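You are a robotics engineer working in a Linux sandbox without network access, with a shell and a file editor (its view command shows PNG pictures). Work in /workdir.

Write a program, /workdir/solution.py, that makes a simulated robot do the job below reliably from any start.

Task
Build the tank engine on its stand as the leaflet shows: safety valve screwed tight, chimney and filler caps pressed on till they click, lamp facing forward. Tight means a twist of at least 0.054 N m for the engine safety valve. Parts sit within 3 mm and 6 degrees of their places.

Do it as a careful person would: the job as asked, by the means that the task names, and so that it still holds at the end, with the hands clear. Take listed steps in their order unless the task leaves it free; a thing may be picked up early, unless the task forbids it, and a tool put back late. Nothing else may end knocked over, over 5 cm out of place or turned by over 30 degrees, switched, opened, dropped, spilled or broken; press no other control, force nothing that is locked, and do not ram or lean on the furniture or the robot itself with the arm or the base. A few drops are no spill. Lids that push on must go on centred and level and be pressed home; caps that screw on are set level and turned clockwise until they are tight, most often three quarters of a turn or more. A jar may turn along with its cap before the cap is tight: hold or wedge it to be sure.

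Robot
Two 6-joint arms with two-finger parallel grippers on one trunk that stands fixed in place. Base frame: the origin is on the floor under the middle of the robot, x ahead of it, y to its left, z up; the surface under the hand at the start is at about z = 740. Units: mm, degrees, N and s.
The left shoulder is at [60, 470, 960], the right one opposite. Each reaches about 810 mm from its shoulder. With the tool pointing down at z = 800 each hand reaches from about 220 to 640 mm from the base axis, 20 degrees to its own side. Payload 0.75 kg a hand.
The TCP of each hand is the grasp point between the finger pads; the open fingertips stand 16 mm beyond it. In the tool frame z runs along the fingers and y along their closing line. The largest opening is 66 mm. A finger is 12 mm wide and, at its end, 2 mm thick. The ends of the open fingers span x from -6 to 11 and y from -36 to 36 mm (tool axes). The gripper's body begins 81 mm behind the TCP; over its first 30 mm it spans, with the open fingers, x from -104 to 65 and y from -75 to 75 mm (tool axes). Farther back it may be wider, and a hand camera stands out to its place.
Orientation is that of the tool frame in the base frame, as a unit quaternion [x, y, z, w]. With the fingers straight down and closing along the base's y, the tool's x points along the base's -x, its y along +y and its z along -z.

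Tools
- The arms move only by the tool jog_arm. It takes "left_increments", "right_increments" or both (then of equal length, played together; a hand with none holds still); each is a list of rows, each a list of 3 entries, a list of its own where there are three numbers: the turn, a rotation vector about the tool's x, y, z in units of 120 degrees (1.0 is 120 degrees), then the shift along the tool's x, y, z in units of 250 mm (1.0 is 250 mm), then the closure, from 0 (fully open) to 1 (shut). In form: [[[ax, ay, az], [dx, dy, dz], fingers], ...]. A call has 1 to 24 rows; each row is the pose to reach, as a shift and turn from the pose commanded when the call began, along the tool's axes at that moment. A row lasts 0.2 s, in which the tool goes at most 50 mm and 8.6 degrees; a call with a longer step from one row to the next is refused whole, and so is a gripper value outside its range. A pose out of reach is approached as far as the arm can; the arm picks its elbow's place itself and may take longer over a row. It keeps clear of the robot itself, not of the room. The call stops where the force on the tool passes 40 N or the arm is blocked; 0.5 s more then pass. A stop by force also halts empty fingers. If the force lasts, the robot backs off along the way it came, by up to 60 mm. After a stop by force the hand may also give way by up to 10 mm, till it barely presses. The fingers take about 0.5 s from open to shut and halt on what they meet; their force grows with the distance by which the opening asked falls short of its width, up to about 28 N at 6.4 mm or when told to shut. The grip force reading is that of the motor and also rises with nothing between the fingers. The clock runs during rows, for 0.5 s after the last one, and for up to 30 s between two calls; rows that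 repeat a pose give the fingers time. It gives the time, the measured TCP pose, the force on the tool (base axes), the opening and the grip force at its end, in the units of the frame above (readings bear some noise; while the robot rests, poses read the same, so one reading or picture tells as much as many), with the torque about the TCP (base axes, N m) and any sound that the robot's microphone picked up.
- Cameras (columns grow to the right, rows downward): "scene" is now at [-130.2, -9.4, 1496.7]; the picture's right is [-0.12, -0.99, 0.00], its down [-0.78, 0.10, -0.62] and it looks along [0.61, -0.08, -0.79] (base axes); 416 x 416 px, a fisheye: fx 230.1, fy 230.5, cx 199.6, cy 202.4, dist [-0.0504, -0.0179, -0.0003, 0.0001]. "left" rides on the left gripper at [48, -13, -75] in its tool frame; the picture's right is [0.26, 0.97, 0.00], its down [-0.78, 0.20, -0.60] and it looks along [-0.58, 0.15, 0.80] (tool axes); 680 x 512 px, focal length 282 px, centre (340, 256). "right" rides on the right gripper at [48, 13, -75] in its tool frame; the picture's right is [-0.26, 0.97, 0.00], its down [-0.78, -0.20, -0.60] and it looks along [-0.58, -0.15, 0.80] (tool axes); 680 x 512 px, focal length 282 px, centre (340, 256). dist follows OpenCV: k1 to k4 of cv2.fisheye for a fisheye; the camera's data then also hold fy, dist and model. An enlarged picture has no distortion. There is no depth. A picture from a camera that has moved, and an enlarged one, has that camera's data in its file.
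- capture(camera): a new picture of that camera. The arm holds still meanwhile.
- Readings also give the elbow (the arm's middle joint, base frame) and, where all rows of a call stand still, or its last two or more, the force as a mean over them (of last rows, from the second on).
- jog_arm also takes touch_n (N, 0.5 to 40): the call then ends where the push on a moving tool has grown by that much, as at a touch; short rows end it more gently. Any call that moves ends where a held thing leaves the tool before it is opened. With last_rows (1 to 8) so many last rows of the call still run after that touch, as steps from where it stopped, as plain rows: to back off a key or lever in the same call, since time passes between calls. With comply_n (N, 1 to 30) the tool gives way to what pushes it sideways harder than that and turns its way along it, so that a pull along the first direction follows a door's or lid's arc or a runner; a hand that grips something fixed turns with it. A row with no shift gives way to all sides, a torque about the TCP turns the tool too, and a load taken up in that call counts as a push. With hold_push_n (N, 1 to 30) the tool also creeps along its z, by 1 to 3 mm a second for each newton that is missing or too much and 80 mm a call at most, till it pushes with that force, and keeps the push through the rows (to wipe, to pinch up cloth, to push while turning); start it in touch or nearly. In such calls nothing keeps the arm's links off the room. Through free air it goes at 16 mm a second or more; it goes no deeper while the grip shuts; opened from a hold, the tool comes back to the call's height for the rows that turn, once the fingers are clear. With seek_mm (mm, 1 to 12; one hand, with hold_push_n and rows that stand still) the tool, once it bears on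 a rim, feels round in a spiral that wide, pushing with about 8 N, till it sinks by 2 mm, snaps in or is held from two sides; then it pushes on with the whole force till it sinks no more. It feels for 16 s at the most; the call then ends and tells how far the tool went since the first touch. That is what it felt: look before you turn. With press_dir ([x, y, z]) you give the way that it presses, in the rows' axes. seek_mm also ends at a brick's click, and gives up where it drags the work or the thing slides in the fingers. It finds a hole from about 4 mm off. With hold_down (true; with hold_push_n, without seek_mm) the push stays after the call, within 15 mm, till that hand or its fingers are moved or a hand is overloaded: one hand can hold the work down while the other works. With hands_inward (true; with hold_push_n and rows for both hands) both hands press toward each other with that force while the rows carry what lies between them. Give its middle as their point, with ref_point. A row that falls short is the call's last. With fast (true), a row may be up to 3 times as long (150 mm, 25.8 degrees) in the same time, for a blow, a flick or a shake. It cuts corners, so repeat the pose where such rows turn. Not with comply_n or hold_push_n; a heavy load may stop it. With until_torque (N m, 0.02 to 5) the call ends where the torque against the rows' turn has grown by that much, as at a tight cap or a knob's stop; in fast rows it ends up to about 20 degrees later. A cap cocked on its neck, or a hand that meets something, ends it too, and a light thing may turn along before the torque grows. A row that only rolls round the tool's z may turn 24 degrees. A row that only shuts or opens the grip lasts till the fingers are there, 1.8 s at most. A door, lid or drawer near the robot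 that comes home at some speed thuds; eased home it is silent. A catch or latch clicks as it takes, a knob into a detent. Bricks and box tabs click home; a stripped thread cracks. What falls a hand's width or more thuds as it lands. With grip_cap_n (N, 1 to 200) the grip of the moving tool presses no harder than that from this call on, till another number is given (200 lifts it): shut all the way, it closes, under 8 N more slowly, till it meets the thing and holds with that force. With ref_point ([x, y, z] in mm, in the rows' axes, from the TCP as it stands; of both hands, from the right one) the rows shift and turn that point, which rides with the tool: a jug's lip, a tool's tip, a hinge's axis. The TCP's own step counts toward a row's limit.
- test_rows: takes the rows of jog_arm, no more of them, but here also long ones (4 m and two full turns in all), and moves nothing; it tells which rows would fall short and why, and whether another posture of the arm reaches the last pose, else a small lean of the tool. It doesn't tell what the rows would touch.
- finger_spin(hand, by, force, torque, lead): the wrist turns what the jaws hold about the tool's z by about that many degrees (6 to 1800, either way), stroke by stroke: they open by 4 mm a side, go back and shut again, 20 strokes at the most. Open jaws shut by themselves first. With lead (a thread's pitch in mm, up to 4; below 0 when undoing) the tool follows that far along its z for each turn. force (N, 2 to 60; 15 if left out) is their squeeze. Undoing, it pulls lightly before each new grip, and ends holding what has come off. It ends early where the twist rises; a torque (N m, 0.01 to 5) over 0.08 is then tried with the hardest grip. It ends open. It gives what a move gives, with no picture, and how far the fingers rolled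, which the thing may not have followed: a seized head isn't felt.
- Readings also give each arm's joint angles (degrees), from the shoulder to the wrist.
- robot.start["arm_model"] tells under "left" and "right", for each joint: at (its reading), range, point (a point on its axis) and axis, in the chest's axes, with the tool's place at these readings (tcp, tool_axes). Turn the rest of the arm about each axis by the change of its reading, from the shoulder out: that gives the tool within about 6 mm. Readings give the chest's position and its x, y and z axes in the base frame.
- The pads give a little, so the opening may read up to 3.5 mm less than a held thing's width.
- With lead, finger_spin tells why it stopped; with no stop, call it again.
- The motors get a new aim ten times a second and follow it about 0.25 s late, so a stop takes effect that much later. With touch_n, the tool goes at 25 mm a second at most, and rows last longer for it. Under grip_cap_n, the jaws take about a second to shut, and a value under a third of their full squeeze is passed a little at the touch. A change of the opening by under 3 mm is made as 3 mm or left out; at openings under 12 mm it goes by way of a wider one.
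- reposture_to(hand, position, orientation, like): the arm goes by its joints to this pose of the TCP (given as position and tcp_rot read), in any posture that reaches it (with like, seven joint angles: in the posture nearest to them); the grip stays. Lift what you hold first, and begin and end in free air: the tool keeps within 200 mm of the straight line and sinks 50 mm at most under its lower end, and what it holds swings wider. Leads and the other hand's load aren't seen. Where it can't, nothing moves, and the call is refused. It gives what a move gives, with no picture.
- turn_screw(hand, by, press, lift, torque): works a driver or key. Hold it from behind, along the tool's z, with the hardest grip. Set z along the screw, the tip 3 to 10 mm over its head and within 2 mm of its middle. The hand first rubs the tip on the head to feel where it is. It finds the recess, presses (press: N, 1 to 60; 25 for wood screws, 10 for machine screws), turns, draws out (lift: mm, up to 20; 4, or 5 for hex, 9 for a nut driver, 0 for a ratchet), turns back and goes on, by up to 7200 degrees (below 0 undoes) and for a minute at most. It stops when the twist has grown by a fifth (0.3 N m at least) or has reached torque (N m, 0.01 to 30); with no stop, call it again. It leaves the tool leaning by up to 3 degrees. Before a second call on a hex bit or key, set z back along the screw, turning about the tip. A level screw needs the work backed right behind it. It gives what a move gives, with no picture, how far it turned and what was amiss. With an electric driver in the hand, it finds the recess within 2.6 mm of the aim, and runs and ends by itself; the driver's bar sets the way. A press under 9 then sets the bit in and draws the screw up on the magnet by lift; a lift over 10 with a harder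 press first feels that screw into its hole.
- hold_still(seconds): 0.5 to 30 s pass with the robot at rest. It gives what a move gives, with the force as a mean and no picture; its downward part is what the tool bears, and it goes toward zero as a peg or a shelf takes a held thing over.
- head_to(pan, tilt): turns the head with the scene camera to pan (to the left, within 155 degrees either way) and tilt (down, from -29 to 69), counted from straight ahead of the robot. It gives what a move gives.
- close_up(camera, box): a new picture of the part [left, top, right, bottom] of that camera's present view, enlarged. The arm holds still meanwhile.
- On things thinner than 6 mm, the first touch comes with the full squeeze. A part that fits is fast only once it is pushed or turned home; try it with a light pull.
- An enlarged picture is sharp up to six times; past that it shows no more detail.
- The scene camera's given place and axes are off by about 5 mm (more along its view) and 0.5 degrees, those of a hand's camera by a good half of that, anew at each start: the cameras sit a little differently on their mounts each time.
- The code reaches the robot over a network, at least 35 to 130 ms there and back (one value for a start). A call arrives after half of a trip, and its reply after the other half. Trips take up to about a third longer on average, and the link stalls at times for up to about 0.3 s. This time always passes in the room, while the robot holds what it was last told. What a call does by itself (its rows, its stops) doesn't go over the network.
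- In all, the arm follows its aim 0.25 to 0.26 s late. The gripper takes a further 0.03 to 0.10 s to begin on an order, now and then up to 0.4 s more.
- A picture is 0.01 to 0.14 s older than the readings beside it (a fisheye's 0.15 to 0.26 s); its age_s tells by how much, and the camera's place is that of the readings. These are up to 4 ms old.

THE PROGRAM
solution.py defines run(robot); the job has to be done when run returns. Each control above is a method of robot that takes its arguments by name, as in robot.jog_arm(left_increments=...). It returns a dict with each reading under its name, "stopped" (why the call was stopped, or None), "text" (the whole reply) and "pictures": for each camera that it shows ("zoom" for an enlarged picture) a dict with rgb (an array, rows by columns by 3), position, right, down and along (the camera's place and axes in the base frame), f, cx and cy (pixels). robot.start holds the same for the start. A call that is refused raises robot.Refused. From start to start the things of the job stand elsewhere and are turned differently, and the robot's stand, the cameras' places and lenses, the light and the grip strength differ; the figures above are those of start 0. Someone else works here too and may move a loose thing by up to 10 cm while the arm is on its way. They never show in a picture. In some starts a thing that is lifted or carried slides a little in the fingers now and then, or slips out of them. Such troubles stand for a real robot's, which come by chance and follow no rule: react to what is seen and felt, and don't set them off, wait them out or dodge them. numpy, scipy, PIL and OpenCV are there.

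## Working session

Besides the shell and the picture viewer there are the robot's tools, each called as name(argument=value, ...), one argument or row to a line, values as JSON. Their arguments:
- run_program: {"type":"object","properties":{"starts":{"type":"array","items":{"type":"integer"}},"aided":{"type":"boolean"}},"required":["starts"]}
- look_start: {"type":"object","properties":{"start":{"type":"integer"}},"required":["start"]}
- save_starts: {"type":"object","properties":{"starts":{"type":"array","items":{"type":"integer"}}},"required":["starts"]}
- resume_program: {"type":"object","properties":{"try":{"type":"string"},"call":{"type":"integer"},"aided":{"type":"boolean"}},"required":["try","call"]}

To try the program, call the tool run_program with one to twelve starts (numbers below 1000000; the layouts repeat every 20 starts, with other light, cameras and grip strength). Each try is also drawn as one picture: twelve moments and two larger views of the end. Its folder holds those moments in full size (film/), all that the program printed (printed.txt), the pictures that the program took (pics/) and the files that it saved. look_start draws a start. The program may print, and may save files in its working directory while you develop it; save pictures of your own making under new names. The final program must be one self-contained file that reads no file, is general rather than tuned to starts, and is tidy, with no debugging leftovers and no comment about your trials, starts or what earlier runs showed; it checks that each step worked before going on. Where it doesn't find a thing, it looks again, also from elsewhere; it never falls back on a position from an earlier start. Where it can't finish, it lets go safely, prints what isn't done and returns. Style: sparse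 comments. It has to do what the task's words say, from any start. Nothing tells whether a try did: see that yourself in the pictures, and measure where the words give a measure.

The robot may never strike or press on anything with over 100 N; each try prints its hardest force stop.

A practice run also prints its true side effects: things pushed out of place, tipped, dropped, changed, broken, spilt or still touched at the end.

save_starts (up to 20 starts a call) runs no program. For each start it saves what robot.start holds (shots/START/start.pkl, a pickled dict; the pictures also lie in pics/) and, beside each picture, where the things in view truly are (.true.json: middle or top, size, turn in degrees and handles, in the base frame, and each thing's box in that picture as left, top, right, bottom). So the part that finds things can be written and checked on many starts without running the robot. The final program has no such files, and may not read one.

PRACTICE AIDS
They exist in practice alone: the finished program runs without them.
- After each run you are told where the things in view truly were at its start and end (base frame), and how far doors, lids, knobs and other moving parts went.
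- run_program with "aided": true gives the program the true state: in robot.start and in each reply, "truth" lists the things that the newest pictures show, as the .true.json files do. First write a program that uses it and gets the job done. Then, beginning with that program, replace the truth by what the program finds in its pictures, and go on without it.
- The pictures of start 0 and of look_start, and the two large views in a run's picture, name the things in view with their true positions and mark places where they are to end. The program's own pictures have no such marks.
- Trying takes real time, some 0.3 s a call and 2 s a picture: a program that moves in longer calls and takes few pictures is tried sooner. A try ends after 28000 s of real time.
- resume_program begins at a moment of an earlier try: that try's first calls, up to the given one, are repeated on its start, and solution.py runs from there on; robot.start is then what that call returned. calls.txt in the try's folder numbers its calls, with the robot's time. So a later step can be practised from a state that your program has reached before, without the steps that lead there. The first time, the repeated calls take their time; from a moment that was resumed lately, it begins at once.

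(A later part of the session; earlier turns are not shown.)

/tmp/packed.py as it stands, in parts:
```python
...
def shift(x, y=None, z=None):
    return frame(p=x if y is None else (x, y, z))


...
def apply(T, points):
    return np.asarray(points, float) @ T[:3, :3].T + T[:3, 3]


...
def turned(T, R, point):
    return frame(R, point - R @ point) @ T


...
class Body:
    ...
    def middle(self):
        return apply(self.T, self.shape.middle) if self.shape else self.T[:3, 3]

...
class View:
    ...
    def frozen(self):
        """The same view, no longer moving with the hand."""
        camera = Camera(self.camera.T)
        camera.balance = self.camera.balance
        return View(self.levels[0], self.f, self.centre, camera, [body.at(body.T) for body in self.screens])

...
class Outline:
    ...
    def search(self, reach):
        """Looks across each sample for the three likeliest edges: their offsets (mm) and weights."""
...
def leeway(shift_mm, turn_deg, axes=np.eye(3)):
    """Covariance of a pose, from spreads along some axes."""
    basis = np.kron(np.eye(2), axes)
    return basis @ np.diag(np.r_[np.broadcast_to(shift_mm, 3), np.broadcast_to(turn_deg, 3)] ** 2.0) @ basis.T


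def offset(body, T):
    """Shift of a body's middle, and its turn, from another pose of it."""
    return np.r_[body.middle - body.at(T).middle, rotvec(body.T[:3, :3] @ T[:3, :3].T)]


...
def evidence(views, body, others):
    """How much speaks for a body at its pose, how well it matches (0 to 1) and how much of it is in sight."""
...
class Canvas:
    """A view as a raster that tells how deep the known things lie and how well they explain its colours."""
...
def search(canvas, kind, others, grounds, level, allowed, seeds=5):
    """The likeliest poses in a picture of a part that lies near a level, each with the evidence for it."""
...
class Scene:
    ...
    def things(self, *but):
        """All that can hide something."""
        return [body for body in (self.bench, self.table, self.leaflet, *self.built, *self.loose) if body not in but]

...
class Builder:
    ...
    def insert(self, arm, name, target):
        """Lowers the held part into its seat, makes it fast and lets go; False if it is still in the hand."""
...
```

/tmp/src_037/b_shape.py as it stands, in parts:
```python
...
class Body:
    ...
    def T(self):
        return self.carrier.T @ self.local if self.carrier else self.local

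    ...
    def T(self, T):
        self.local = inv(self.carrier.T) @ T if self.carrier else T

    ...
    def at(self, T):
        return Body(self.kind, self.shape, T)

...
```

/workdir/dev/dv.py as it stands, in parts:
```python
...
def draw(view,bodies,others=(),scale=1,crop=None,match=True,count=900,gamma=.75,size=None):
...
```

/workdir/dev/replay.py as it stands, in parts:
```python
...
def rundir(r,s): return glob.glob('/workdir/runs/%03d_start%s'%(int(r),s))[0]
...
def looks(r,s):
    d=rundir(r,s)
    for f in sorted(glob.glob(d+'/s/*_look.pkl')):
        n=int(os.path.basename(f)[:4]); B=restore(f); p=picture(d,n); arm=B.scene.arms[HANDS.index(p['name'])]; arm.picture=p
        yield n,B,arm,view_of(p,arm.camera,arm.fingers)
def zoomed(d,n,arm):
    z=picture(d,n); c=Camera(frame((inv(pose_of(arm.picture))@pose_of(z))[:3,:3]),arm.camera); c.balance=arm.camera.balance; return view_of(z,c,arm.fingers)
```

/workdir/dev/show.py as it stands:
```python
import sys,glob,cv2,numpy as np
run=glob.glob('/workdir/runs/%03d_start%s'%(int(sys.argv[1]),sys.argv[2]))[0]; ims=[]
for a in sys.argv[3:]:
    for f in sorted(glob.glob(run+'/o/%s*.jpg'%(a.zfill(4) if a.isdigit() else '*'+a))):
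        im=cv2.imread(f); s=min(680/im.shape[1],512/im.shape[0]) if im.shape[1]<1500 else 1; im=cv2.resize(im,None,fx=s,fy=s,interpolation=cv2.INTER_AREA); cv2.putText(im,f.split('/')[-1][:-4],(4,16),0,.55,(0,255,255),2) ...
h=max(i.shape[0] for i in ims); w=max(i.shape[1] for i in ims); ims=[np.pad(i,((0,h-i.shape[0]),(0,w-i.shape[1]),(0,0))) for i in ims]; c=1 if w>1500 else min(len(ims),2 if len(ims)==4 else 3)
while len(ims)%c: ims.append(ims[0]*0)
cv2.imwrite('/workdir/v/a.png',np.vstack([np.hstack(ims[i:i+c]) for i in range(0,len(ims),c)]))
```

```bash
cd /workdir; head -3 runs/037_start84/watchdog.txt; cat runs/037_start84/printed.txt | tail -3; grep -n "def watchdog" -A10 dev/dv.py; for d in runs/037_*; do echo "== $d $(head -1 $d/watchdog.txt)"; grep -h ">>>\|NOT SEATED\|BUG\|NOT LOCATED" $d/trace.txt | cut -c1-170; grep SEATED $d/trace.txt | tail -1 | sed 's/.*cpu/cpu/'; done
```

```text
Timeout (0:28:20)!
Thread 0x00007f23678bf780 (most recent call first):
46:def watchdog(seconds):
47-    import faulthandler; faulthandler.dump_traceback_later(seconds,exit=True,file=open('watchdog.txt','w'))
48-LOG=[]
49-def experiment(seconds):
50-    def wrap(f):
51-        def run(robot):
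52-            import traceback; watchdog(seconds)
53-            try: f(robot)
54-            except Exception: print(traceback.format_exc()[-900:])
55-            finally: pickle.dump(LOG,open('log.pkl','wb'))
56-        return run
== runs/037_start80 Timeout (0:28:20)!
18 24s    look left NOT LOCATED
177 275s >>> left filler cap: the cap isn't where it was
339 548s >>> right tank: the right arm stopped: stopped in row 14 (right hand): the held thing left the tool; the commanded pose is now the measured one
503 806s >>> boiler: the left arm stopped: stopped in row 11 (left hand): the held thing left the tool; the commanded pose is now the measured one
523 851s >>> boiler: the left arm refused: row 12 steps farther than a row can; nothing moved
cpu 137 wall 1463
== runs/037_start82 Timeout (0:28:20)!
477 813s >>> safety valve: the right arm stopped: stopped in row 5 (right hand): the held thing left the tool; the commanded pose is now the measured one
cpu 136 wall 1437
== runs/037_start83 Timeout (0:28:20)!
75 109s    look right NOT LOCATED
300 561s    look right NOT LOCATED
306 568s    look right NOT LOCATED
cpu 160 wall 1611
== runs/037_start84 Timeout (0:28:20)!
351 620s NOT SEATED toolbox m 0.76 [2.2, -1.0, -42.3] [-20.7, 30.1, -7.5] hd -102 views 2 truth-me [7.7, -15.0, 46.2] t0 y91.0 cpu 309 wall 1632
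cpu 309 wall 1632
== runs/037_start87 Timeout (0:28:20)!
148 204s    look left NOT LOCATED
365 526s >>> smokebox: the left arm stopped: stopped in row 4 (left hand): the held thing left the tool; the commanded pose is now the measured one
cpu 102 wall 1245
== runs/037_start88 Timeout (0:28:20)!
cpu 194 wall 1601
== runs/037_start90 Timeout (0:28:20)!
69 94s    look right NOT LOCATED
cpu 308 wall 1681
== runs/037_start91 Timeout (0:28:20)!
383 621s >>> smokebox: the left arm stopped: stopped in row 5 (left hand): the held thing left the tool; the commanded pose is now the measured one
425 678s >>> boiler: the left arm stopped: stopped in row 5 (left hand): the held thing left the tool; the commanded pose is now the measured one
cpu 168 wall 1428
== runs/037_start92 Timeout (0:28:20)!
400 678s    look left NOT LOCATED
410 689s    look left NOT LOCATED
cpu 208 wall 1589
== runs/037_start95 Timeout (0:28:20)!
82 108s    look right NOT LOCATED
cpu 139 wall 1350
== runs/037_start96 Timeout (0:28:20)!
141 208s >>> rear wheelset: the wheelset isn't where it was
206 364s >>> left filler cap: the fingers missed the cap
244 475s >>> cab: the right arm stopped: stopped in row 6 (right hand): the held thing left the tool; the commanded pose is now the measured one
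cpu 198 wall 1555
== runs/037_start99 Timeout (0:28:20)!
cpu 361 wall 1660
```

```bash
cd /workdir; awk '$1>=325' runs/037_start84/trace.txt | grep -v "follow\|found \[\]" | cut -c1-190 | head -60; echo; awk '$1>=498 && $1<=530' runs/037_start80/trace.txt | cut -c1-170; ls runs/037_start84/o | tail -22
```

```text
327 596s    settle [[-0.4, -0.7, -1.0]] calls 6
328 597s     creep [0.2, 0.0, 0.8] [0.4, -0.3, -0.0] F 4
329 598s     grip 0.00 w 29.20 f 27.70 [1.1, -0.6, -0.1]
332 600s   load toolbox False m 0.84 sh 0.99 [-5.1, -0.8, 0.9, -0.0, -26.7, 0.1] w 29.20 truth-me [-5.6, -7.9, 4.1] t1 y109.0
332 600s  plan toolbox right cost 0.89 final tilts 11 37 w 29.20 0.1s
335 604s   load toolbox True m 0.86 sh 0.99 [0.5, -0.1, -0.8, -0.0, -0.1, -0.0] w 29.20 truth-me [-6.1, -9.3, 5.3] t25 y90.0
339 610s    settle [[0.4, 0.3, -0.0], [0.4, 0.3, -0.0]] calls 4
342 613s     creep [2.6, 0.8, -1.4] [0.1, -0.7, 0.3] F 6
343 615s     grip 41.20 w 41.30 f 0.10 [0.6, 0.1, 0.5]
351 620s   exam toolbox True m 0.76 sh 0.75 [0.5, 6.0, -37.7, -30.3, -21.5, -7.6] up 0.81 riv [] truth-me [7.7, -15.0, 46.2] t0 y91.0
351 620s NOT SEATED toolbox m 0.76 [2.2, -1.0, -42.3] [-20.7, 30.1, -7.5] hd -102 views 2 truth-me [7.7, -15.0, 46.2] t0 y91.0 cpu 309 wall 1632
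351 620s  plan toolbox none 0.9s
351 620s  plan smokebox right cost 8.74 stage [ 362. -134.  747.] tilts 30 50 w 39.50 11.3s
354 643s    look right [-0.7, 0.3, -0.6, 0.1, -0.0, -0.1]
355 643s   exam smokebox True m 0.74 sh 1.00 [0.3, -1.3, -1.5, 1.0, -0.0, -1.5] up 0.16 riv [] truth-me [-8.5, -8.5, 1.9] t81 y150.0
359 650s    settle [[-1.1, -0.3, 0.7]] calls 4
360 651s     creep [0.8, -0.7, 0.4] [-0.2, -0.2, 0.2] F 7
361 652s     grip 0.00 w 39.70 f 28.20 [0.3, 0.4, 0.2]
364 654s   load smokebox True m 0.77 sh 1.00 [0.2, -0.3, -0.3, -0.4, -0.1, -0.0] w 39.70 truth-me [-8.6, -7.9, 1.3] t81 y151.0
364 654s  plan smokebox right cost 5.81 stage [ 358. -130.  747.] tilts 31 50 w 39.70 7.5s

498 792s     follow None [-0.2, 0.0, -0.6] q3 79 F 9
498 792s    settle [[0.1, 0.0, 0.5]] calls 4
499 793s     creep [-0.8, -1.4, -0.2] [-0.3, 0.3, 0.1] F 9
500 794s     grip 0.00 w 40.90 f 32.60 [0.7, -0.3, -0.1]
501 796s     follow boiler [1.8, 0.3, 1.0] q3 77 F 10
502 796s   load boiler True m 0.83 sh 0.90 [0.1, -0.0, -0.1, -0.0, 0.4, 0.2] w 40.90 truth-me [-1.2, 2.6, -0.2] t6 y43.0
502 796s  plan boiler left cost 7.23 stage [390. -75. 748.] tilts 44 48 w 40.90 6.5s
503 806s    ! jog_arm ['stopped in row 11 (left hand): the held thing left the tool; the commanded pose is now the measured one']
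503 806s >>> boiler: the left arm stopped: stopped in row 11 (left hand): the held thing left the tool; the commanded pose is now the measured one
506 810s     follow None [1.0, 2.1, -1.1] q3 81 F 9
507 810s found ['boiler'] missing ['cap']
508 810s   exam boiler True m 0.86 sh 0.99 [0.2, 0.1, 0.5, -0.1, 0.1, -0.2] up 1.00 riv [] truth-me [-1.3, 2.4, 0.1] t0 y70.0
508 810s  plan boiler left cost 10.26 stage [370. -87. 748.] tilts 45 46 w 42.00 6.6s
509 823s     follow None [-0.4, 0.4, 0.1] q3 86 F 3
510 823s   exam boiler True m 0.86 sh 0.99 [-0.7, -0.1, 0.5, -0.5, -0.0, -0.2] up 1.00 riv [] truth-me [-0.6, 2.5, -0.4] t0 y70.0
511 824s     follow None [1.5, -0.2, 0.6] q3 82 F 9
512 826s     follow None [1.3, 0.5, 0.8] q3 79 F 10
513 827s     follow None [-1.6, -2.6, -1.6] q3 82 F 11
514 829s     follow None [-2.0, 0.5, -1.9] q3 80 F 9
515 830s     follow None [-0.5, -0.7, 0.4] q3 82 F 10
516 832s     follow None [-0.5, -0.9, 0.2] q3 79 F 9
516 832s    settle [[0.4, 0.9, -0.3]] calls 6
517 833s     creep [-0.9, 1.0, -1.0] [-0.2, 0.1, -0.0] F 9
518 834s     grip 0.00 w 41.20 f 32.90 [1.3, -0.7, 1.1]
519 836s     follow boiler [0.8, -0.5, -0.7] q3 78 F 9
520 836s   load boiler True m 0.82 sh 0.94 [-0.3, -0.0, -0.2, 0.6, 0.2, 0.4] w 41.20 truth-me [-0.7, 3.1, 0.3] t1 y70.0
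520 836s  plan boiler left cost 7.56 stage [370. -87. 748.] tilts 45 45 w 41.20 6.3s
523 851s >>> boiler: the left arm refused: row 12 steps farther than a row can; nothing moved
523 851s  plan boiler left cost 7.57 stage [370. -87. 748.] tilts 35 45 w 41.20 6.1s
524 861s     follow boiler [0.9, 0.3, -1.1] q3 83 F 2
525 861s   load boiler True m 0.81 sh 0.94 [-0.1, -0.0, 0.0, 0.1, -0.1, 0.1] w 40.90 truth-me [-0.1, 3.1, 0.1] t0 y90.0
526 863s     follow boiler [-0.7, 0.4, -1.2] q3 83 F 2
527 864s     creep [-0.6, 1.0, 0.7] [0.2, 0.1, 0.1] F 3
528 865s     grip 57.20 w 57.10 f 0.00 [-0.3, -0.7, 0.4]
529 867s     follow None [0.2, 0.0, -1.5] q3 91 F 9
529 867s  plan boiler right cost 1.52 final tilts 10 10 w 42.00 0.5s
0295_load_chassis.jpg
0295_look.jpg
0298_load_chassis.jpg
0298_look.jpg
0314_look.jpg
0316_look.jpg
0317_seat_chassis.jpg
0320_look.jpg
0321_exam_toolbox.jpg
0331_look.jpg
0332_load_toolbox.jpg
0334_look.jpg
0335_load_toolbox.jpg
0345_look.jpg
0348_look.jpg
0351_exam_toolbox.jpg
0351_seat_toolbox.jpg
0354_look.jpg
0355_exam_smokebox.jpg
0363_look.jpg
0364_load_smokebox.jpg
0366_look.jpg
```

```bash
cd /workdir; for s in 84 90 99; do echo == $s; grep " plan\|FITTED" runs/037_start$s/trace.txt | cut -c1-130 | head -50; done; cat src/h_plan.py
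```

```text
== 84
74 93s  plan wheelset left cost 1.63 final tilts 15 40 w 7.00 0.1s
74 93s  plan wheelset right cost 1.40 final tilts 39 10 w 7.00 0.2s
87 116s  plan wheelset right cost 0.20 final tilts 39 10 w 6.20 0.1s
108 146s FITTED front wheelset
108 146s  plan wheelset left cost 4.79 stage [401.  11. 768.] tilts 11 10 w 7.00 0.6s
114 159s  plan wheelset left cost 4.85 stage [401.  11. 768.] tilts 16 10 w 7.00 0.6s
125 170s  plan wheelset left cost 4.59 stage [401.  11. 768.] tilts 16 10 w 6.20 0.6s
132 180s  plan wheelset right cost 0.40 final tilts 10 10 w 7.00 0.3s
147 202s  plan wheelset right cost 0.20 final tilts 10 10 w 6.20 0.1s
167 228s FITTED rear wheelset
167 228s  plan chimney right cost 9.09 stage [ 508. -329.  747.] tilts 36 50 w 15.50 4.1s
181 249s  plan chimney right cost 6.04 stage [ 508. -329.  747.] tilts 37 51 w 16.70 2.7s
193 271s  plan cap right cost 7.67 stage [ 576. -360.  747.] tilts 1 0 w 15.00 20.9s
193 271s  plan cap right cost 26.53 stage [260.  61. 751.] tilts 20 20 w 15.00 88.1s
205 315s  plan cap right cost 6.36 stage [ 576. -360.  747.] tilts 0 0 w 13.80 17.8s
212 346s  plan cap right cost 26.53 stage [260.  61. 751.] tilts 20 20 w 15.00 89.2s
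224 390s  plan cap right cost 23.60 stage [260.  61. 751.] tilts 20 25 w 13.80 17.7s
232 423s  plan valve right cost 11.76 stage [ 456. -349.  755.] tilts 10 10 w 16.00 2.8s
245 442s  plan valve right cost 9.95 stage [ 456. -349.  755.] tilts 14 10 w 14.60 2.6s
253 460s  plan smokebox left cost 24.75 stage [419.  50. 765.] tilts 43 40 w 39.50 7.3s
272 503s  plan smokebox left cost 9.81 stage [419.  50. 765.] tilts 29 45 w 38.30 7.0s
284 529s  plan chassis right cost 0.40 final tilts 10 10 w 30.00 0.0s
295 547s  plan chassis right cost 0.20 final tilts 10 10 w 29.70 0.0s
317 576s FITTED chassis
317 576s  plan toolbox right cost 1.80 final tilts 9 10 w 30.50 0.1s
332 600s  plan toolbox right cost 0.89 final tilts 11 37 w 29.20 0.1s
351 620s  plan toolbox none 0.9s
351 620s  plan smokebox right cost 8.74 stage [ 362. -134.  747.] tilts 30 50 w 39.50 11.3s
364 654s  plan smokebox right cost 5.81 stage [ 358. -130.  747.] tilts 31 50 w 39.70 7.5s
== 90
109 157s  plan wheelset left cost 0.72 final tilts 16 17 w 7.00 0.2s
109 157s  plan wheelset left cost 0.51 final tilts 15 17 w 7.00 0.3s
127 194s  plan wheelset left cost 0.41 final tilts 15 20 w 5.90 0.1s
141 212s FITTED front wheelset
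141 212s  plan wheelset left cost 1.77 final tilts 16 33 w 7.00 0.1s
152 228s  plan wheelset left cost 1.61 final tilts 17 39 w 5.90 0.1s
166 249s FITTED rear wheelset
166 249s  plan chimney right cost 11.07 stage [395. 140. 749.] tilts 24 60 w 21.60 4.8s
178 271s  plan chimney right cost 6.70 stage [395. 140. 749.] tilts 24 60 w 20.50 4.7s
191 296s  plan cap right cost 8.57 stage [ 408. -316.  749.] tilts 11 10 w 15.00 18.9s
191 296s  plan cap left cost 14.28 stage [415. 377. 747.] tilts 11 40 w 15.00 17.7s
207 350s  plan cap right cost 6.86 stage [ 408. -316.  749.] tilts 11 10 w 13.90 17.6s
214 379s  plan cap left cost 14.28 stage [415. 377. 747.] tilts 11 40 w 15.00 18.1s
222 411s  plan cap left cost 13.95 stage [421. 379. 740.] tilts 30 30 w 15.00 18.6s
235 449s  plan cap left cost 7.75 stage [421. 379. 740.] tilts 30 30 w 13.90 16.3s
242 477s  plan valve left cost 14.14 stage [456. 307. 757.] tilts 19 35 w 16.00 45.4s
251 520s  plan valve left cost 14.50 stage [462. 308. 757.] tilts 14 5 w 16.00 24.3s
266 566s  plan valve left cost 10.22 stage [462. 308. 757.] tilts 14 6 w 14.60 23.7s
273 601s  plan smokebox left cost 5.27 stage [497. 407. 740.] tilts 6 5 w 48.00 5.6s
287 625s  plan smokebox left cost 4.89 stage [497. 407. 740.] tilts 5 5 w 47.20 5.4s
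294 640s  plan lamp right cost 6.66 stage [250.   5. 740.] tilts 25 25 w 14.00 5.0s
309 666s  plan lamp right cost 5.88 stage [250.   5. 740.] tilts 25 26 w 12.80 4.3s
320 686s  plan chassis right cost 4.87 final tilts 45 45 w 30.00 0.0s
332 703s  plan chassis right cost 3.85 final tilts 45 45 w 29.90 0.0s
355 737s FITTED chassis
355 737s  plan toolbox right cost 5.50 final tilts 31 30 w 15.50 0.1s
370 759s  plan toolbox right cost 2.17 final tilts 30 29 w 14.80 0.1s
386 779s FITTED toolbox
386 779s  plan tank left cost 2.32 final tilts 45 45 w 21.00 0.3s
386 779s  plan tank left cost 6.12 final tilts 19 20 w 21.00 0.3s
== 99
74 96s  plan wheelset left cost 0.57 final tilts 15 10 w 7.00 0.2s
74 96s  plan wheelset left cost 0.40 final tilts 10 10 w 7.00 0.3s
86 118s  plan wheelset left cost 0.20 final tilts 10 10 w 6.00 0.1s
102 135s FITTED front wheelset
102 135s  plan wheelset left cost 0.66 final tilts 19 17 w 7.00 0.2s
112 147s  plan wheelset left cost 0.27 final tilts 19 15 w 6.00 0.1s
127 166s FITTED rear wheelset
127 166s  plan chimney right cost 8.38 stage [ 345. -129.  749.] tilts 36 50 w 15.50 3.3s
139 188s  plan chimney right cost 6.26 stage [ 345. -129.  749.] tilts 36 51 w 14.70 3.2s
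148 205s  plan cap right cost 8.35 stage [253.   3. 740.] tilts 5 5 w 15.00 20.2s
148 205s  plan cap right cost 8.57 stage [253.   3. 740.] tilts 21 20 w 15.00 20.7s
158 247s  plan cap right cost 6.84 stage [253.   3. 740.] tilts 6 5 w 14.10 19.6s
162 274s  plan cap right cost 7.00 stage [253.   3. 740.] tilts 5 12 w 14.10 19.1s
165 295s  plan cap right cost 6.85 stage [253.   3. 740.] tilts 13 5 w 14.10 19.7s
168 318s  plan cap right cost 7.05 stage [253.   3. 740.] tilts 5 14 w 14.10 19.4s
171 339s  plan cap right cost 6.86 stage [253.   3. 740.] tilts 14 5 w 14.10 18.8s
177 371s  plan cap right cost 8.48 stage [253.   3. 740.] tilts 20 20 w 15.00 20.2s
177 371s  plan cap right cost 8.57 stage [253.   3. 740.] tilts 21 20 w 15.00 19.5s
191 419s  plan cap right cost 6.68 stage [253.   3. 740.] tilts 21 20 w 14.10 18.5s
198 448s  plan cap right cost 8.70 stage [252.  63. 740.] tilts 5 5 w 15.00 18.6s
210 482s  plan cap right cost 6.82 stage [252.  63. 740.] tilts 5 5 w 13.80 17.8s
219 512s  plan valve left cost 14.93 stage [411. 347. 757.] tilts 30 30 w 16.00 42.4s
234 564s  plan valve left cost 11.17 stage [402. 235. 757.] tilts 32 33 w 14.40 39.6s
241 604s  plan chassis left cost 0.94 final tilts 30 30 w 30.00 0.0s
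249 614s  plan chassis left cost 0.46 final tilts 30 30 w 29.70 0.0s
272 648s FITTED chassis
272 648s  plan toolbox right cost 6.76 stage [361.  -1. 749.] tilts 6 5 w 15.50 1.2s
283 662s  plan toolbox right cost 5.98 stage [361.  -1. 749.] tilts 5 4 w 14.40 1.1s
from g_scene import *


# ---------------------------------------------------------------- ways to hold a part

TIP = np.array([2.8, 0, 17.0])
Grasps = namedtuple("Grasps", "tool width cost")
# Where on the pad a part is met: aside of its middle line and behind its tip, and a cost.
BITES = ((0, 5.5, 0), (0, 3, 0.6), (3, 3, 1.6), (-3, 3, 1.6))
PLAIN = ("wheelset", "chassis", "toolbox", "sand dome", "steam dome", "bunker", "gas tank", "cab")


def level_axis(degrees):
    return about("z", degrees)[:, 1]


def rolled_axis(degrees):
    return about("x", degrees)[:, 1]


def pinches(kind):
    """Where a part can be pinched: the middle, the closing line, the width there and a cost."""
    X, Y, Z = np.eye(3)
    turns, rolls = range(0, 180, 15), (0, -12, 12, -24, 24, -36, 36, -48, 48)
    return {
        "wheelset": [((0, 0, 0), X, 7, 0)],
        "chassis": [((3, s * 31, -3.5), Y, 30, 0) for s in SIDES],
        "toolbox": [((0, 0, 9), Y, 15.5, 0), ((0, 0, 9), X, 30.5, 0.3), ((0, 0, 9), Z, 17.6, 1)],
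        "tank": [((x, 0, 19), Y, 21, abs(x) / 25) for x in (-42, -28, -14, 0, 14, 28, 42)]
                + [((40, 0, 32.5), level_axis(a), 7.7, 8) for a in (45, 90, 135)] + [((0, 0, 14.5), Z, 29, 2)],
        "lamp": [((0, 0, 13), level_axis(a), 14, 0) for a in range(-45, 46, 15)] + [((0, 0, 12.5), Z, 25, 2)]
                + [((0.7, 0, 13), level_axis(a), 16, 1.5) for a in range(60, 121, 15)] + [((0, 0, 3.5), level_axis(a), 14, 2) for a in turns],
        "smokebox": [((0, 0, 36), rolled_axis(a), 48, abs(a) / 30) for a in rolls]
                    + [((2, y, z), X, 39.5, 1) for y, z in ((0, 51), (11, 36), (-11, 36))]
                    + [((0, 0, z), level_axis(a), 9.6, z / 2 - 30) for z in (65.5, 67.5) for a in turns],
        "boiler": [((x, 0, 36), rolled_axis(a), 42, toll + abs(a) / 30) for x, toll in ((-27, 9), (-6, 0), (9, 0.4)) for a in rolls]
                  + [((3, 0, 62), level_axis(a), 13, 3) for a in turns] + [((3, 0, 41), Z, 52, 3)],
        "valve": [((0, 0, 14), Y, 16, 0), ((0, 0, 18), Y, 16, 0.3), ((0, 0, 2.5), Y, 16, 3), ((0, 0, 8.5), Z, 30.6, 2)],
        "sand dome": [((0, 0, 9), Y, 20.8, 0)],
        "steam dome": [((0, 0, 11), Y, 24.9, 0)],
        "bunker": [((0, y, 25), X, 18.5, abs(y) / 25) for y in (-16, 0, 16)] + [((0, 0, 22), Y, 60, 1.5)],
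        "gas tank": [((0, 0, z), Y, 25.5, abs(z - 26) / 25) for z in (18, 26, 33)],
        "cab": [((0, y, z), X, 45, abs(y) / 25) for y, z in ((0, 74), (0, 58), (-9, 74), (9, 74), (-30, 45), (30, 45))]
               + [((x, s * 42.75, 79), Y, 2.5, 4) for x in (-9, 0, 9) for s in SIDES]
               + [((s * 21.25, 0, 77), X, 2.5, 3) for s in SIDES] + [((x, s * 43, 21.4), Z, 42.8, 4) for x in (-4, 0, 4) for s in SIDES],
        "roof": [((0, 0, 20), X, 17.8, 0), ((0, 0, 20), Y, 17.8, 0.3)] + [((0, y, 10), X, 53, 1 + abs(y) / 25) for y in (-20, 0, 20)],
        "cap": [((0, 0, 6.5), Y, 15, 0), ((0, 0, 8.5), Y, 15, 0.6), ((0, 0, 10.3), Y, 15, 1.5), ((0, 0, 6.1), Z, 12.3, 2)],
        "chimney": [((0, 0, z), Y, 15.5, abs(z - 26) / 20) for z in (16, 24, 31)] + [((0, 0, 44), Y, 21.6, 2), ((0, 0, 24), Z, 48, 3)],
    }[kind]


@cache
def grasps(kind):
    """Poses of the tool in a part's frame at which the pads, and nothing else, meet the part."""
    part, found = Body(kind, SHAPES[kind], np.eye(4)), []
    for middle, axis, width, cost in pinches(kind):
        x = unit(np.cross(axis, UP if abs(axis[2]) < 0.9 else [1, 0, 0]))
        flips = [axis] if kind in ROUND and not axis[2] else [axis, -axis]
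        leans = np.arange(-180, 180, 5.0)
        if kind == "wheelset" or kind in ROUND and axis[2]:
            leans = leans[np.abs(leans) < (16 if kind == "wheelset" else 6)]
        for y in flips:
            z = rot(np.multiply.outer(leans, axis)) @ np.cross(x, -axis)
            R = np.stack([np.cross(y, z), np.broadcast_to(y, z.shape), z], -1)
            for aside, bite, toll in BITES[:4 if kind == "cap" else 1 if kind in PLAIN else 2]:
                T = frame(R, middle - R @ (TIP + [aside, 0, -bite]))
                T = T[hand_gaps(T, width + 2.4, [part], 3.0) > -0.6] if width < 63 else T
                T = T[pad_gaps(T, width, part) > -0.7]
                found += [(pose, width, cost + toll) for pose in T]
    return Grasps(*map(np.array, zip(*found)))


def pad_gaps(T, width, part):
    points = hand_points(T, width)[:, HAND_POINTS[:, 2] > -12]
    return gaps(points, np.zeros(points.shape[1]), [part], 3.0)


# ---------------------------------------------------------------- plans to bring a part to its place

Leg = namedtuple("Leg", "cost arm grasp width spare source target final")
PICK_SPARE, DROP_SPARE, REGRASP = 11, 4, 4
HAVENS = np.array([(290, 0), (370, 0)] + [(x, s * y) for s in SIDES for x, y in ((390, 130), (420, 330), (560, 260))])
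CELL = 4


def strain(arm, T, rise, weight=0, slack=0):
    """How awkward tool poses are for an arm, also when raised; infinite where it can't take them."""
    cost = (angle(T[..., :3, 2], -UP) / 45) ** 2 + (angle(T[..., :3, :3] @ arm.camera.local[:3, 2], -UP) / 70) ** 2
    for q, spare in ((arm.joints(T), slack), (arm.joints(shift(0, 0, rise) @ T), slack + 5)):
        room = np.minimum(q - Q_LOW, Q_HIGH - q)
        cost = cost + np.maximum(1 - room / [5, 10, 26 + 30 * weight, 15, 12, 10], 0) ** 2 @ [1, 1, 2.5, 1, 1, 1]
        cost = np.where((room + np.multiply.outer(spare, [0.5, 0.1, 1, 0.5, 0.3, 0.5])).min(-1) > 0, cost, np.inf)
    if weight > 0.2:
        cost = cost + 5 * np.maximum(overload(arm.hand, arm.joints(T), weight) + 0.2, 0)
    wrist = (T[..., :3, 3] - WRIST * T[..., :3, 2] - SHOULDER[arm.hand])[..., :2]
    return np.where(norm(wrist) > 200, cost, np.inf)


def crowding(gap):
    cost = 0.5 * np.maximum(1 - gap / 12, 0) + 3 * np.maximum(1 - gap / 4, 0) ** 2 + 8 * np.maximum(0.5 - gap, 0)
    return np.where(gap > -1.2, cost, np.inf)


def cheapest(options):
    """Of some tuples of arrays that begin with a cost for each arm and grasp, the entries of least cost."""
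    columns = [np.array(column) for column in zip(*options)]
    best = (columns[0].argmin(0), *np.indices(columns[0].shape[1:]))
    return [column[best] for column in columns]


def stances(kind, inverted):
    """Poses, on a top at height 0, in which a part may be put down on its way; upside down only if it is so already."""
    turns, heights = rests(SHAPES[kind])
    if kind == "wheelset":
        return [shift(0, 0, 21)]
    poses = [] if kind == "valve" else [shift(0, 0, -SHAPES[kind].low[2])]
    ups = turns[np.argmin(np.abs(turns[:, 2, 2])), 2:] if kind in ROUND else np.vstack([np.eye(3)[:2], -np.eye(3)[:2]])
    for up in [*(() if kind in ("chassis", "roof") else ups), *[-UP] * inverted]:
        k = np.argmax(turns[:, 2] @ up)
        if angle(turns[k, 2], up) < 16:
            poses.append(frame(turns[k], heights[k] * UP - turns[k] @ SHAPES[kind].middle))
    return poses


def floor_plan(scene, obstacles):
    """Cells of the board and the table, with their distance from any thing and from any edge."""
    low, size = np.array([-620, -200]), (110, 310)
    taken, edges = np.zeros(size, np.uint8), np.ones(size, np.uint8)

    def outline(corners):
        return cv2.convexHull(np.int32(np.round((corners[:, :2] - low) / CELL)))

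    for body in obstacles:
        corners = apply(inv(scene.bench.T) @ body.T, body.shape.corners)
        if body.kind in ("table", "board"):
            cv2.polylines(edges, [outline(corners)], True, 0)
        else:
            for piece in np.split(corners, body.shape.first_corner[1:]):
                cv2.fillConvexPoly(taken, outline(piece), 1)
    x, y = np.meshgrid(low[0] + CELL * np.arange(size[1]), low[1] + CELL * np.arange(size[0]))
    level = np.where((np.abs(x) < 380) & (np.abs(y - 45) < 155), 0, -9)
    return np.stack([x, y, level], -1), [CELL * cv2.distanceTransform(free, cv2.DIST_L2, 5) for free in (1 - taken, edges)]


class Planner:
    """Finds the cheapest chain of picks and put-downs, by either arm, that ends at a part's seat.

    Ghosts are the parts that will be on the engine by the time this one is due."""

    def __init__(self, scene, part, seat, rise, ghosts):
        self.scene, self.part, self.seat, self.rise = scene, part, seat, rise
        self.twins, self.weight = symmetries(part.kind, 48), WEIGHTS.get(part.kind, 0)
        self.obstacles, self.ghosts = scene.obstacles(part), ghosts
        self.holder = next((arm for arm in scene.arms if arm.load is part), None)
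        self.grasps = grasps(part.kind)
        if self.holder:
            held = inv(part.local)[None], [self.holder.width], [np.inf]
            self.grasps = Grasps(*map(np.concatenate, zip(self.grasps, held)))

    def holds(self, pose, spare, rise, obstacles, wanted=True, sweep=0):
        """For each arm and grasp: the least cost of it on the part at a pose, and the twin of that pose that gives it.

        With a sweep, so many twins to either side count too. The grasp that a hand has now is judged leniently."""
        tool, width, toll = self.grasps
        poses = pose @ self.twins
        T = poses[None] @ tool[:, None]
        steep = (T[..., 2, 2] < -0.25) & np.reshape(wanted, (-1, 1))
        cost = np.full((2,) + steep.shape, np.inf)
        for k, arm in enumerate(self.scene.arms):
            cost[k, steep] = strain(arm, T[steep], rise, self.weight, 3 * np.isinf(toll)[np.nonzero(steep)[0]])
        able = np.isfinite(cost).any(0)
        g = np.nonzero(able)[0]
        cost[:, able] += crowding(hand_gaps(T[able], np.minimum(width + spare, OPEN)[g], obstacles, 12.0) + np.isinf(toll)[g])
        cost = np.max([np.roll(cost, step, 2) for step in range(-sweep, sweep + 1)], 0)
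        return cost.min(2), poses[cost.argmin(2)]

    def picks(self, obstacles, shunned=()):
        """For each arm and grasp: the least cost of picking the part up, the pose that it's taken for, and the spare opening.

        Where no good grasp is in reach, the pads may twist a light part into one."""
        part, found = self.part, []
        tries = [(0, PICK_SPARE, 0), (0, 5, 1.5)] + [(s * a, PICK_SPARE + a / 3, 2 + a / 8) for a in (12, 24, 36, 48) for s in SIDES]
        for twist, spare, toll in tries[:2 if part.kind == "chassis" or not self.scene.grounds(part) else None]:
            if found and min(cost.min() for cost, *_ in found) < toll + 2.5:
                break
            cost, poses = self.holds(turned(part.T, about("z", twist), part.middle), spare, 15, obstacles)
            k, g = np.nonzero(np.isfinite(cost))
            T = poses[k, g] @ self.grasps.tool[g]
            if twist:
                cost[k, g] += crowding(hand_gaps(T, np.minimum(self.grasps.width[g] + spare, OPEN), [part], 4.0))
            for arm, failed in shunned:
                cost[k, g] += 5 * (k == self.scene.arms.index(arm)) * (np.sum(T[:, :3, :3] * failed[:3, :3], (1, 2)) > 2.9)
            found.append((cost + toll + self.grasps.cost, poses, np.full(cost.shape, spare)))
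        return cheapest(found)

    def drops(self, seat, obstacles):
        """For each arm and grasp: the least cost of bringing the part to its seat, and the pose that it has there.

        The valve needs room for a stroke. A cap may be let go of higher up, or aslant, on its neck."""
        tries = [(np.eye(4), 0, 0)]
        if self.part.kind == "valve":
            tries = [(np.eye(4), 6, 0), (np.eye(4), 4, 1.5), (np.eye(4), 2, 5)]
        if self.part.kind == "cap":
            tries += [(frame(about("x", a), 2.5 * UP), 0, 1.5 + a ** 2 / 36) for a in (0, 6, -6, 12, -12)]
        found = []
        for change, sweep, toll in tries:
            cost, poses = self.holds(seat @ change, 10 if sweep else DROP_SPARE, self.rise, obstacles, sweep=sweep)
            found.append((cost + toll, poses))
        return cheapest(found)

    def in_place(self):
        """How to take hold of the part again where it stands in its socket, or None."""
        cost, poses = self.drops(self.part.T, self.obstacles)
        k, g = np.unravel_index((cost + self.grasps.cost).argmin(), cost.shape)
        leg = Leg(cost[k, g], self.scene.arms[k], self.grasps.tool[g], self.grasps.width[g], 10, poses[k, g], poses[k, g], True)
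        return leg if np.isfinite(leg.cost) else None

    def blocker(self):
        """A loose part that makes this one much harder to pick up, or None."""
        loose = [other for other in self.scene.loose if other is not self.part]
        crowded = self.picks(self.obstacles)[0].min()
        if crowded > 9:
            cost, poses, spares = self.picks([body for body in self.obstacles if body not in loose])
            k, g = np.unravel_index(cost.argmin(), cost.shape)
            if cost[k, g] < crowded - 7:
                T, opening = (poses[k, g] @ self.grasps.tool[g])[None], min(self.grasps.width[g] + spares[k, g], OPEN)
                return min(loose, key=lambda other: hand_gaps(T, opening, [other])[0])
        return None

    def shut_in(self):
        """Whether the wheelsets, once they are on the stand, will make the part much harder to pick up."""
        now, then = (self.picks(self.scene.floors + more)[0].min() for more in ([], self.ghosts[:2]))
        return then > now + 3

    def stages(self):
        """Poses for putting the part down, with the cost of each arm and grasp there, heeding only the top below."""
        scene, (tool, width, _) = self.scene, self.grasps
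        floor = Body("board", SHAPES["board"], np.eye(4))
        cells, (room, inland) = floor_plan(scene, self.obstacles + self.ghosts)
        places = apply(scene.bench.T, cells)
        remote = norm(places[None, ..., :2] - HAVENS[:, None, None])
        room[scene.behind_engine(places)] = 0
        for stance in stances(self.part.kind, bool(self.part.T[2, 2] < -0.8)):
            upright = self.part.kind in ROUND and abs(stance[2, 2]) > 0.99
            local = (stance @ self.twins)[None] @ tool[:, None]
            cost = np.full(local.shape[:2], np.inf)
            steep = local[..., 2, 2] < -0.5
            cost[steep] = crowding(hand_gaps(local[steep], np.minimum(width + PICK_SPARE, OPEN)[np.nonzero(steep)[0]], [floor], 12.0))
            g, s = np.nonzero(np.isfinite(cost))
            for yaw in frame(about("z", np.arange(0, 1 if upright else 360, 20))) if len(g) else ():
                foot = np.round(apply(yaw @ stance, hull_corners(self.part.shape))[:, :2] / CELL).astype(np.int32)
                middle = np.abs(foot).max()
                kernel = cv2.fillConvexPoly(np.zeros((2 * middle + 1,) * 2, np.uint8), cv2.convexHull(foot + middle), 1)
                clear, level = (cv2.erode(x, kernel, borderValue=0) for x in (room, inland))
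                worth = np.where((clear > 10) & (level > 6), np.minimum(clear, 55) + np.minimum(level, 20), -np.inf) - 0.6 * remote
                for k in {np.argmax(w) for w in worth if np.isfinite(w.max())}:
                    pose = scene.bench.T @ shift(cells.reshape(-1, 3)[k]) @ yaw
                    costs = np.full((2, len(tool)), np.inf, np.float32)
                    for row, arm in zip(costs, scene.arms):
                        np.minimum.at(row, g, strain(arm, pose @ local[g, s], 15, self.weight) + cost[g, s])
                    yield pose @ stance, costs + np.float32(max(1 - clear.ravel()[k] / 40, 0))

    def first_leg(self, shunned=(), early=False):
        """What to do next with the part, or None; early, it only goes to where it can be fetched from later."""
        scene, grasp, later = self.scene, self.grasps, self.obstacles + self.ghosts
        if self.holder:
            first = np.full((2, len(grasp.tool)), np.inf)
            first[scene.arms.index(self.holder), -1] = 0
            sources, spares = np.broadcast_to(self.part.T, first.shape + (4, 4)), np.full(first.shape, PICK_SPARE)
        else:
            first, sources, spares = self.picks(self.obstacles, shunned)

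        def leg(entry, targets, rest, final):
            k, g = np.unravel_index((first + entry).argmin(), first.shape)
            return Leg(first[k, g] + entry[k, g] + rest, scene.arms[k], grasp.tool[g], grasp.width[g], spares[k, g],
                       sources[k, g], targets[k, g], final)

        last, targets = self.drops(self.seat, later)
        best = leg(last, targets, np.inf if early else 0, True)
        stages = list(self.stages()) if best.cost > (25 if self.holder else 10) and np.isfinite(first).any() else []
        costs, checked = np.float32([cost for _, cost in stages]), {}
        for _ in range(80 if stages else 0):
            onward = last
            for _ in range(3):
                rest = (costs + np.float32(grasp.cost + onward)).min((1, 2)) + REGRASP
                onward = np.minimum(last, (costs + rest[:, None, None]).min(0))
            total = (np.float32(first) + costs).min((1, 2)) + rest
            i = total.argmin()
            if not total[i] < best.cost:
                break
            if i in checked:
                best = leg(costs[i], checked[i], rest[i], False)
                break
            costs[i], checked[i] = self.holds(stages[i][0], PICK_SPARE, 15, later, np.isfinite(costs[i]).any(0))
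        return best if np.isfinite(best.cost) else None
```

```bash
cd /workdir; python3 dev/show.py 037 84 335 345 348 351; python3 - <<'E'
import cv2,numpy as np,glob
F=[f for n in ('0335_load','0345_look','0348_look','0351_seat') for f in glob.glob('/workdir/runs/037_start84/o/%s*'%n)]
I=[cv2.resize(cv2.imread(f),(680,512)) for f in F]
cv2.imwrite('/workdir/v/a.png',np.vstack([np.hstack(I[:2]),np.hstack(I[2:])]))
E
awk '$1>=336 && $1<=351' runs/037_start84/trace.txt | cut -c1-150
```

```text
336 605s     follow toolbox [-3.4, -1.3, -4.9] q3 81 F 10
337 607s     follow toolbox [-0.4, -1.0, -0.9] q3 81 F 2
338 608s     follow toolbox [-0.7, 0.6, 0.6] q3 80 F 5
339 610s     follow toolbox [-0.4, -0.3, 0.1] q3 81 F 2
339 610s    settle [[0.4, 0.3, -0.0], [0.4, 0.3, -0.0]] calls 4
342 613s     creep [2.6, 0.8, -1.4] [0.1, -0.7, 0.3] F 6
343 615s     grip 41.20 w 41.30 f 0.10 [0.6, 0.1, 0.5]
344 617s     follow None [0.2, 1.0, 0.1] q3 81 F 5
347 620s     follow None [-0.8, -0.3, 0.1] q3 44 F 10
351 620s   exam toolbox True m 0.76 sh 0.75 [0.5, 6.0, -37.7, -30.3, -21.5, -7.6] up 0.81 riv [] truth-me [7.7, -15.0, 46.2] t0 y91.0
351 620s NOT SEATED toolbox m 0.76 [2.2, -1.0, -42.3] [-20.7, 30.1, -7.5] hd -102 views 2 truth-me [7.7, -15.0, 46.2] t0 y91.0 cpu 309 wall 1632
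351 620s  plan toolbox none 0.9s
351 620s  plan smokebox right cost 8.74 stage [ 362. -134.  747.] tilts 30 50 w 39.50 11.3s
```

View /workdir/v/a.png

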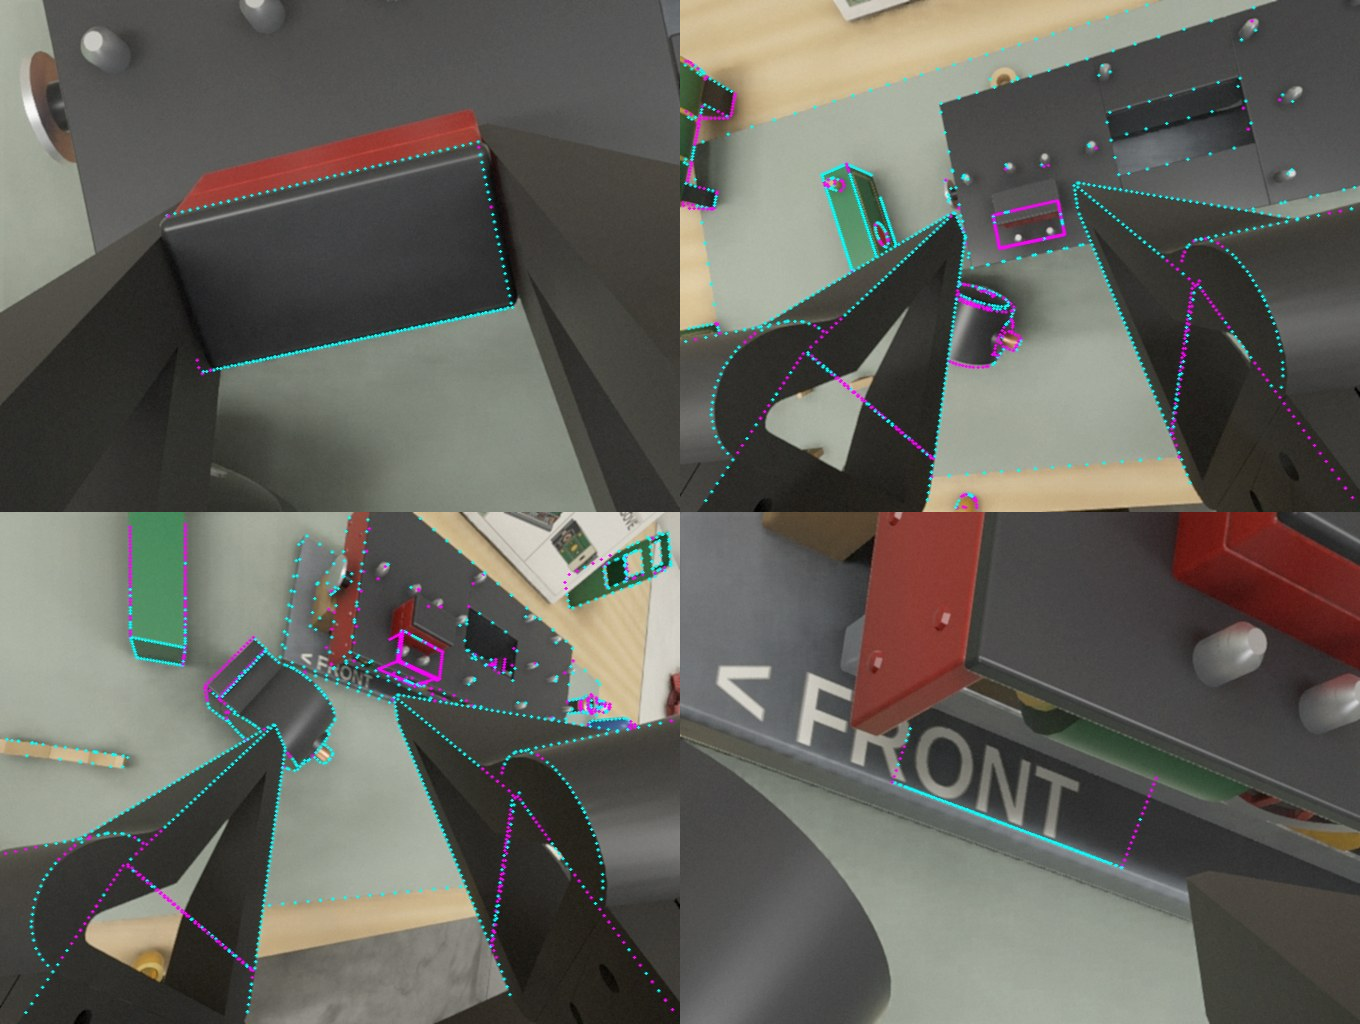

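```bash
cd /workdir; awk '$1>=319 && $1<=326' runs/037_start84/trace.txt | cut -c1-170; grep -n -A4 "def toolbox" src/c_models.py; cat > /tmp/t8.py <<'E'
import sys; sys.path.insert(0,'/workdir/dev')
from replay import *
d=rundir(37,84); ims=[]
for n,B,arm,view in looks(37,84):
    S=B.scene
    if n==331:
        part=arm.load; near=zoomed(d,332,arm); others=S.things(part); axes=arm.tool.T[:3,:3]; start=part.T
        print('start',evidence([near],part,others)); ims.append(draw(near,[part],others,count=400))
        fit([near], [part], {part: leeway([1, 0.5, 1], [.25, 4, .25], axes)}, others, (3, 1.5, 1)); print('fit',evidence([near],part,others),offset(part,start).round(1)); ims.append(draw(near,[part],others,count=400))
        pad=apply(arm.tool.T,PAD)
        for turn in (0,-12,12,-28,28):
          for slide in (0,6):
            o=part.at(shift(0, 0, -slide) @ turned(start, rot(turn * axes[:, 1]), pad))
            fit([near], [o], {o: leeway([3, 0.7, 3], [.25, 10, .25], axes)}, others, (7, 3.5, 2, 1), 150); print(turn,slide,np.round(evidence([near],o,others),2),offset(o,start).round(1))
    if n==348:
        part=[p for p in S.loose if p.kind=='toolbox'][0]; others=S.things(part); view=view.frozen()
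        for k in range(2):
            w=S.search(Canvas(view,others,1),'toolbox',others,part.middle,130+part.shape.radius)
            for pr,b in w[:6]: print(np.round(pr,2),b.middle.round(),'%.2f'%b.T[2,2])
            print()
ims.append(cv2.imread(glob.glob(d+'/o/0321_exam*')[0])[:,:,::-1]); ims.append(cv2.imread(glob.glob(d+'/o/0332_load*')[0])[:,:,::-1])
I=[cv2.resize(i[:,:,::-1],(512,512)) for i in ims]
cv2.imwrite('/workdir/v/a.png',np.hstack(I))
E
python3 /tmp/t8.py
```

```text
319 587s     follow None [1.4, 1.1, 0.0] q3 106 F 3
321 587s   exam toolbox True m 0.86 sh 1.00 [0.7, -0.2, -0.4, 0.8, -1.4, 0.3] up 1.00 riv [] truth-me [-10.5, -8.7, 2.0] t0 y109.0
322 589s     follow None [-1.1, -0.6, 0.8] q3 108 F 2
323 590s     follow None [1.3, -0.2, 1.4] q3 107 F 6
324 592s     follow None [-2.0, 0.9, -2.3] q3 108 F 9
325 593s     follow None [-1.1, 0.3, -1.0] q3 107 F 6
326 594s     follow None [-2.1, 0.2, -1.8] q3 108 F 8
66:def toolbox():
67-    return [(box(-15.0, 15.0, -7.5, 7.5, 0, 15.6), RED), (box(-15.5, 15.5, -8.0, 8.0, 15.6, 17.6), BLACK)] + holes(3.2, (8, 0), (-8, 0))
68-
69-
70-def tank():
start Evidence(total=np.float64(59.33812518744782), match=np.float64(0.5674931310810746), share=np.float64(0.9999999999982425))
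fit Evidence(total=np.float64(100.88976694531758), match=np.float64(0.693101786350107), share=np.float64(0.9999999999982543)) [-0.6 -0.1 -0.4  0.1 -0.4 -0. ]
0 0 [100.53   0.7    1.  ] [-1.2  0.4 -1.5  0.5 -1.7  0. ]
0 6 [101.55   0.71   1.  ] [-1.1  0.4 -1.2  0.3 -1.3  0.1]
-12 0 [103.19   0.7    1.  ] [-0.6 -0.1 -0.3  0.1 -0.2 -0.1]
-12 6 [111.39   0.78   1.  ] [-1.8  0.2 -1.2 -2.1  5.8  0. ]
12 0 [105.23   0.71   1.  ] [-0.3 -0.   0.5 -0.4  0.7  0.1]
12 6 [105.27   0.71   1.  ] [-0.4 -0.   0.3 -0.3  0.7  0.1]
-28 0 [128.59   0.84   0.99] [-4.8 -0.9 -1.9 -9.  25.2 -0.1]
-28 6 [100.66   0.84   0.99] [-4.2 -0.7 -3.  -6.7 18.7 -0.1]
28 0 [97.48  0.69  1.  ] [-0.9 -0.1 -1.1  0.6 -1.6 -0.1]
28 6 [100.53   0.7    1.  ] [-0.9 -0.1 -1.1  0.6 -1.6 -0.1]
[72.32  0.68  0.83] [449. -43. 769.] 0.87
[53.18  0.62  0.64] [452. -40. 775.] 0.40
[50.66  0.64  0.72] [452. -29. 769.] 0.77
[47.17  0.58  0.6 ] [453. -40. 773.] 0.44
[15.94  0.56  0.85] [451. -47. 765.] 0.98
[-53.29   0.13   0.78] [448. -40. 773.] 0.26

[53.15  0.64  0.68] [452. -29. 771.] 0.65
[51.68  0.6   0.62] [451. -32. 777.] 0.11
[51.05  0.61  0.62] [451. -42. 776.] 0.43
[34.64  0.55  0.97] [447. -42. 774.] 0.68
[34.43  0.6   0.51] [455. -30. 773.] 0.84
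[-27.57   0.37   0.58] [453. -27. 768.] 0.95
```

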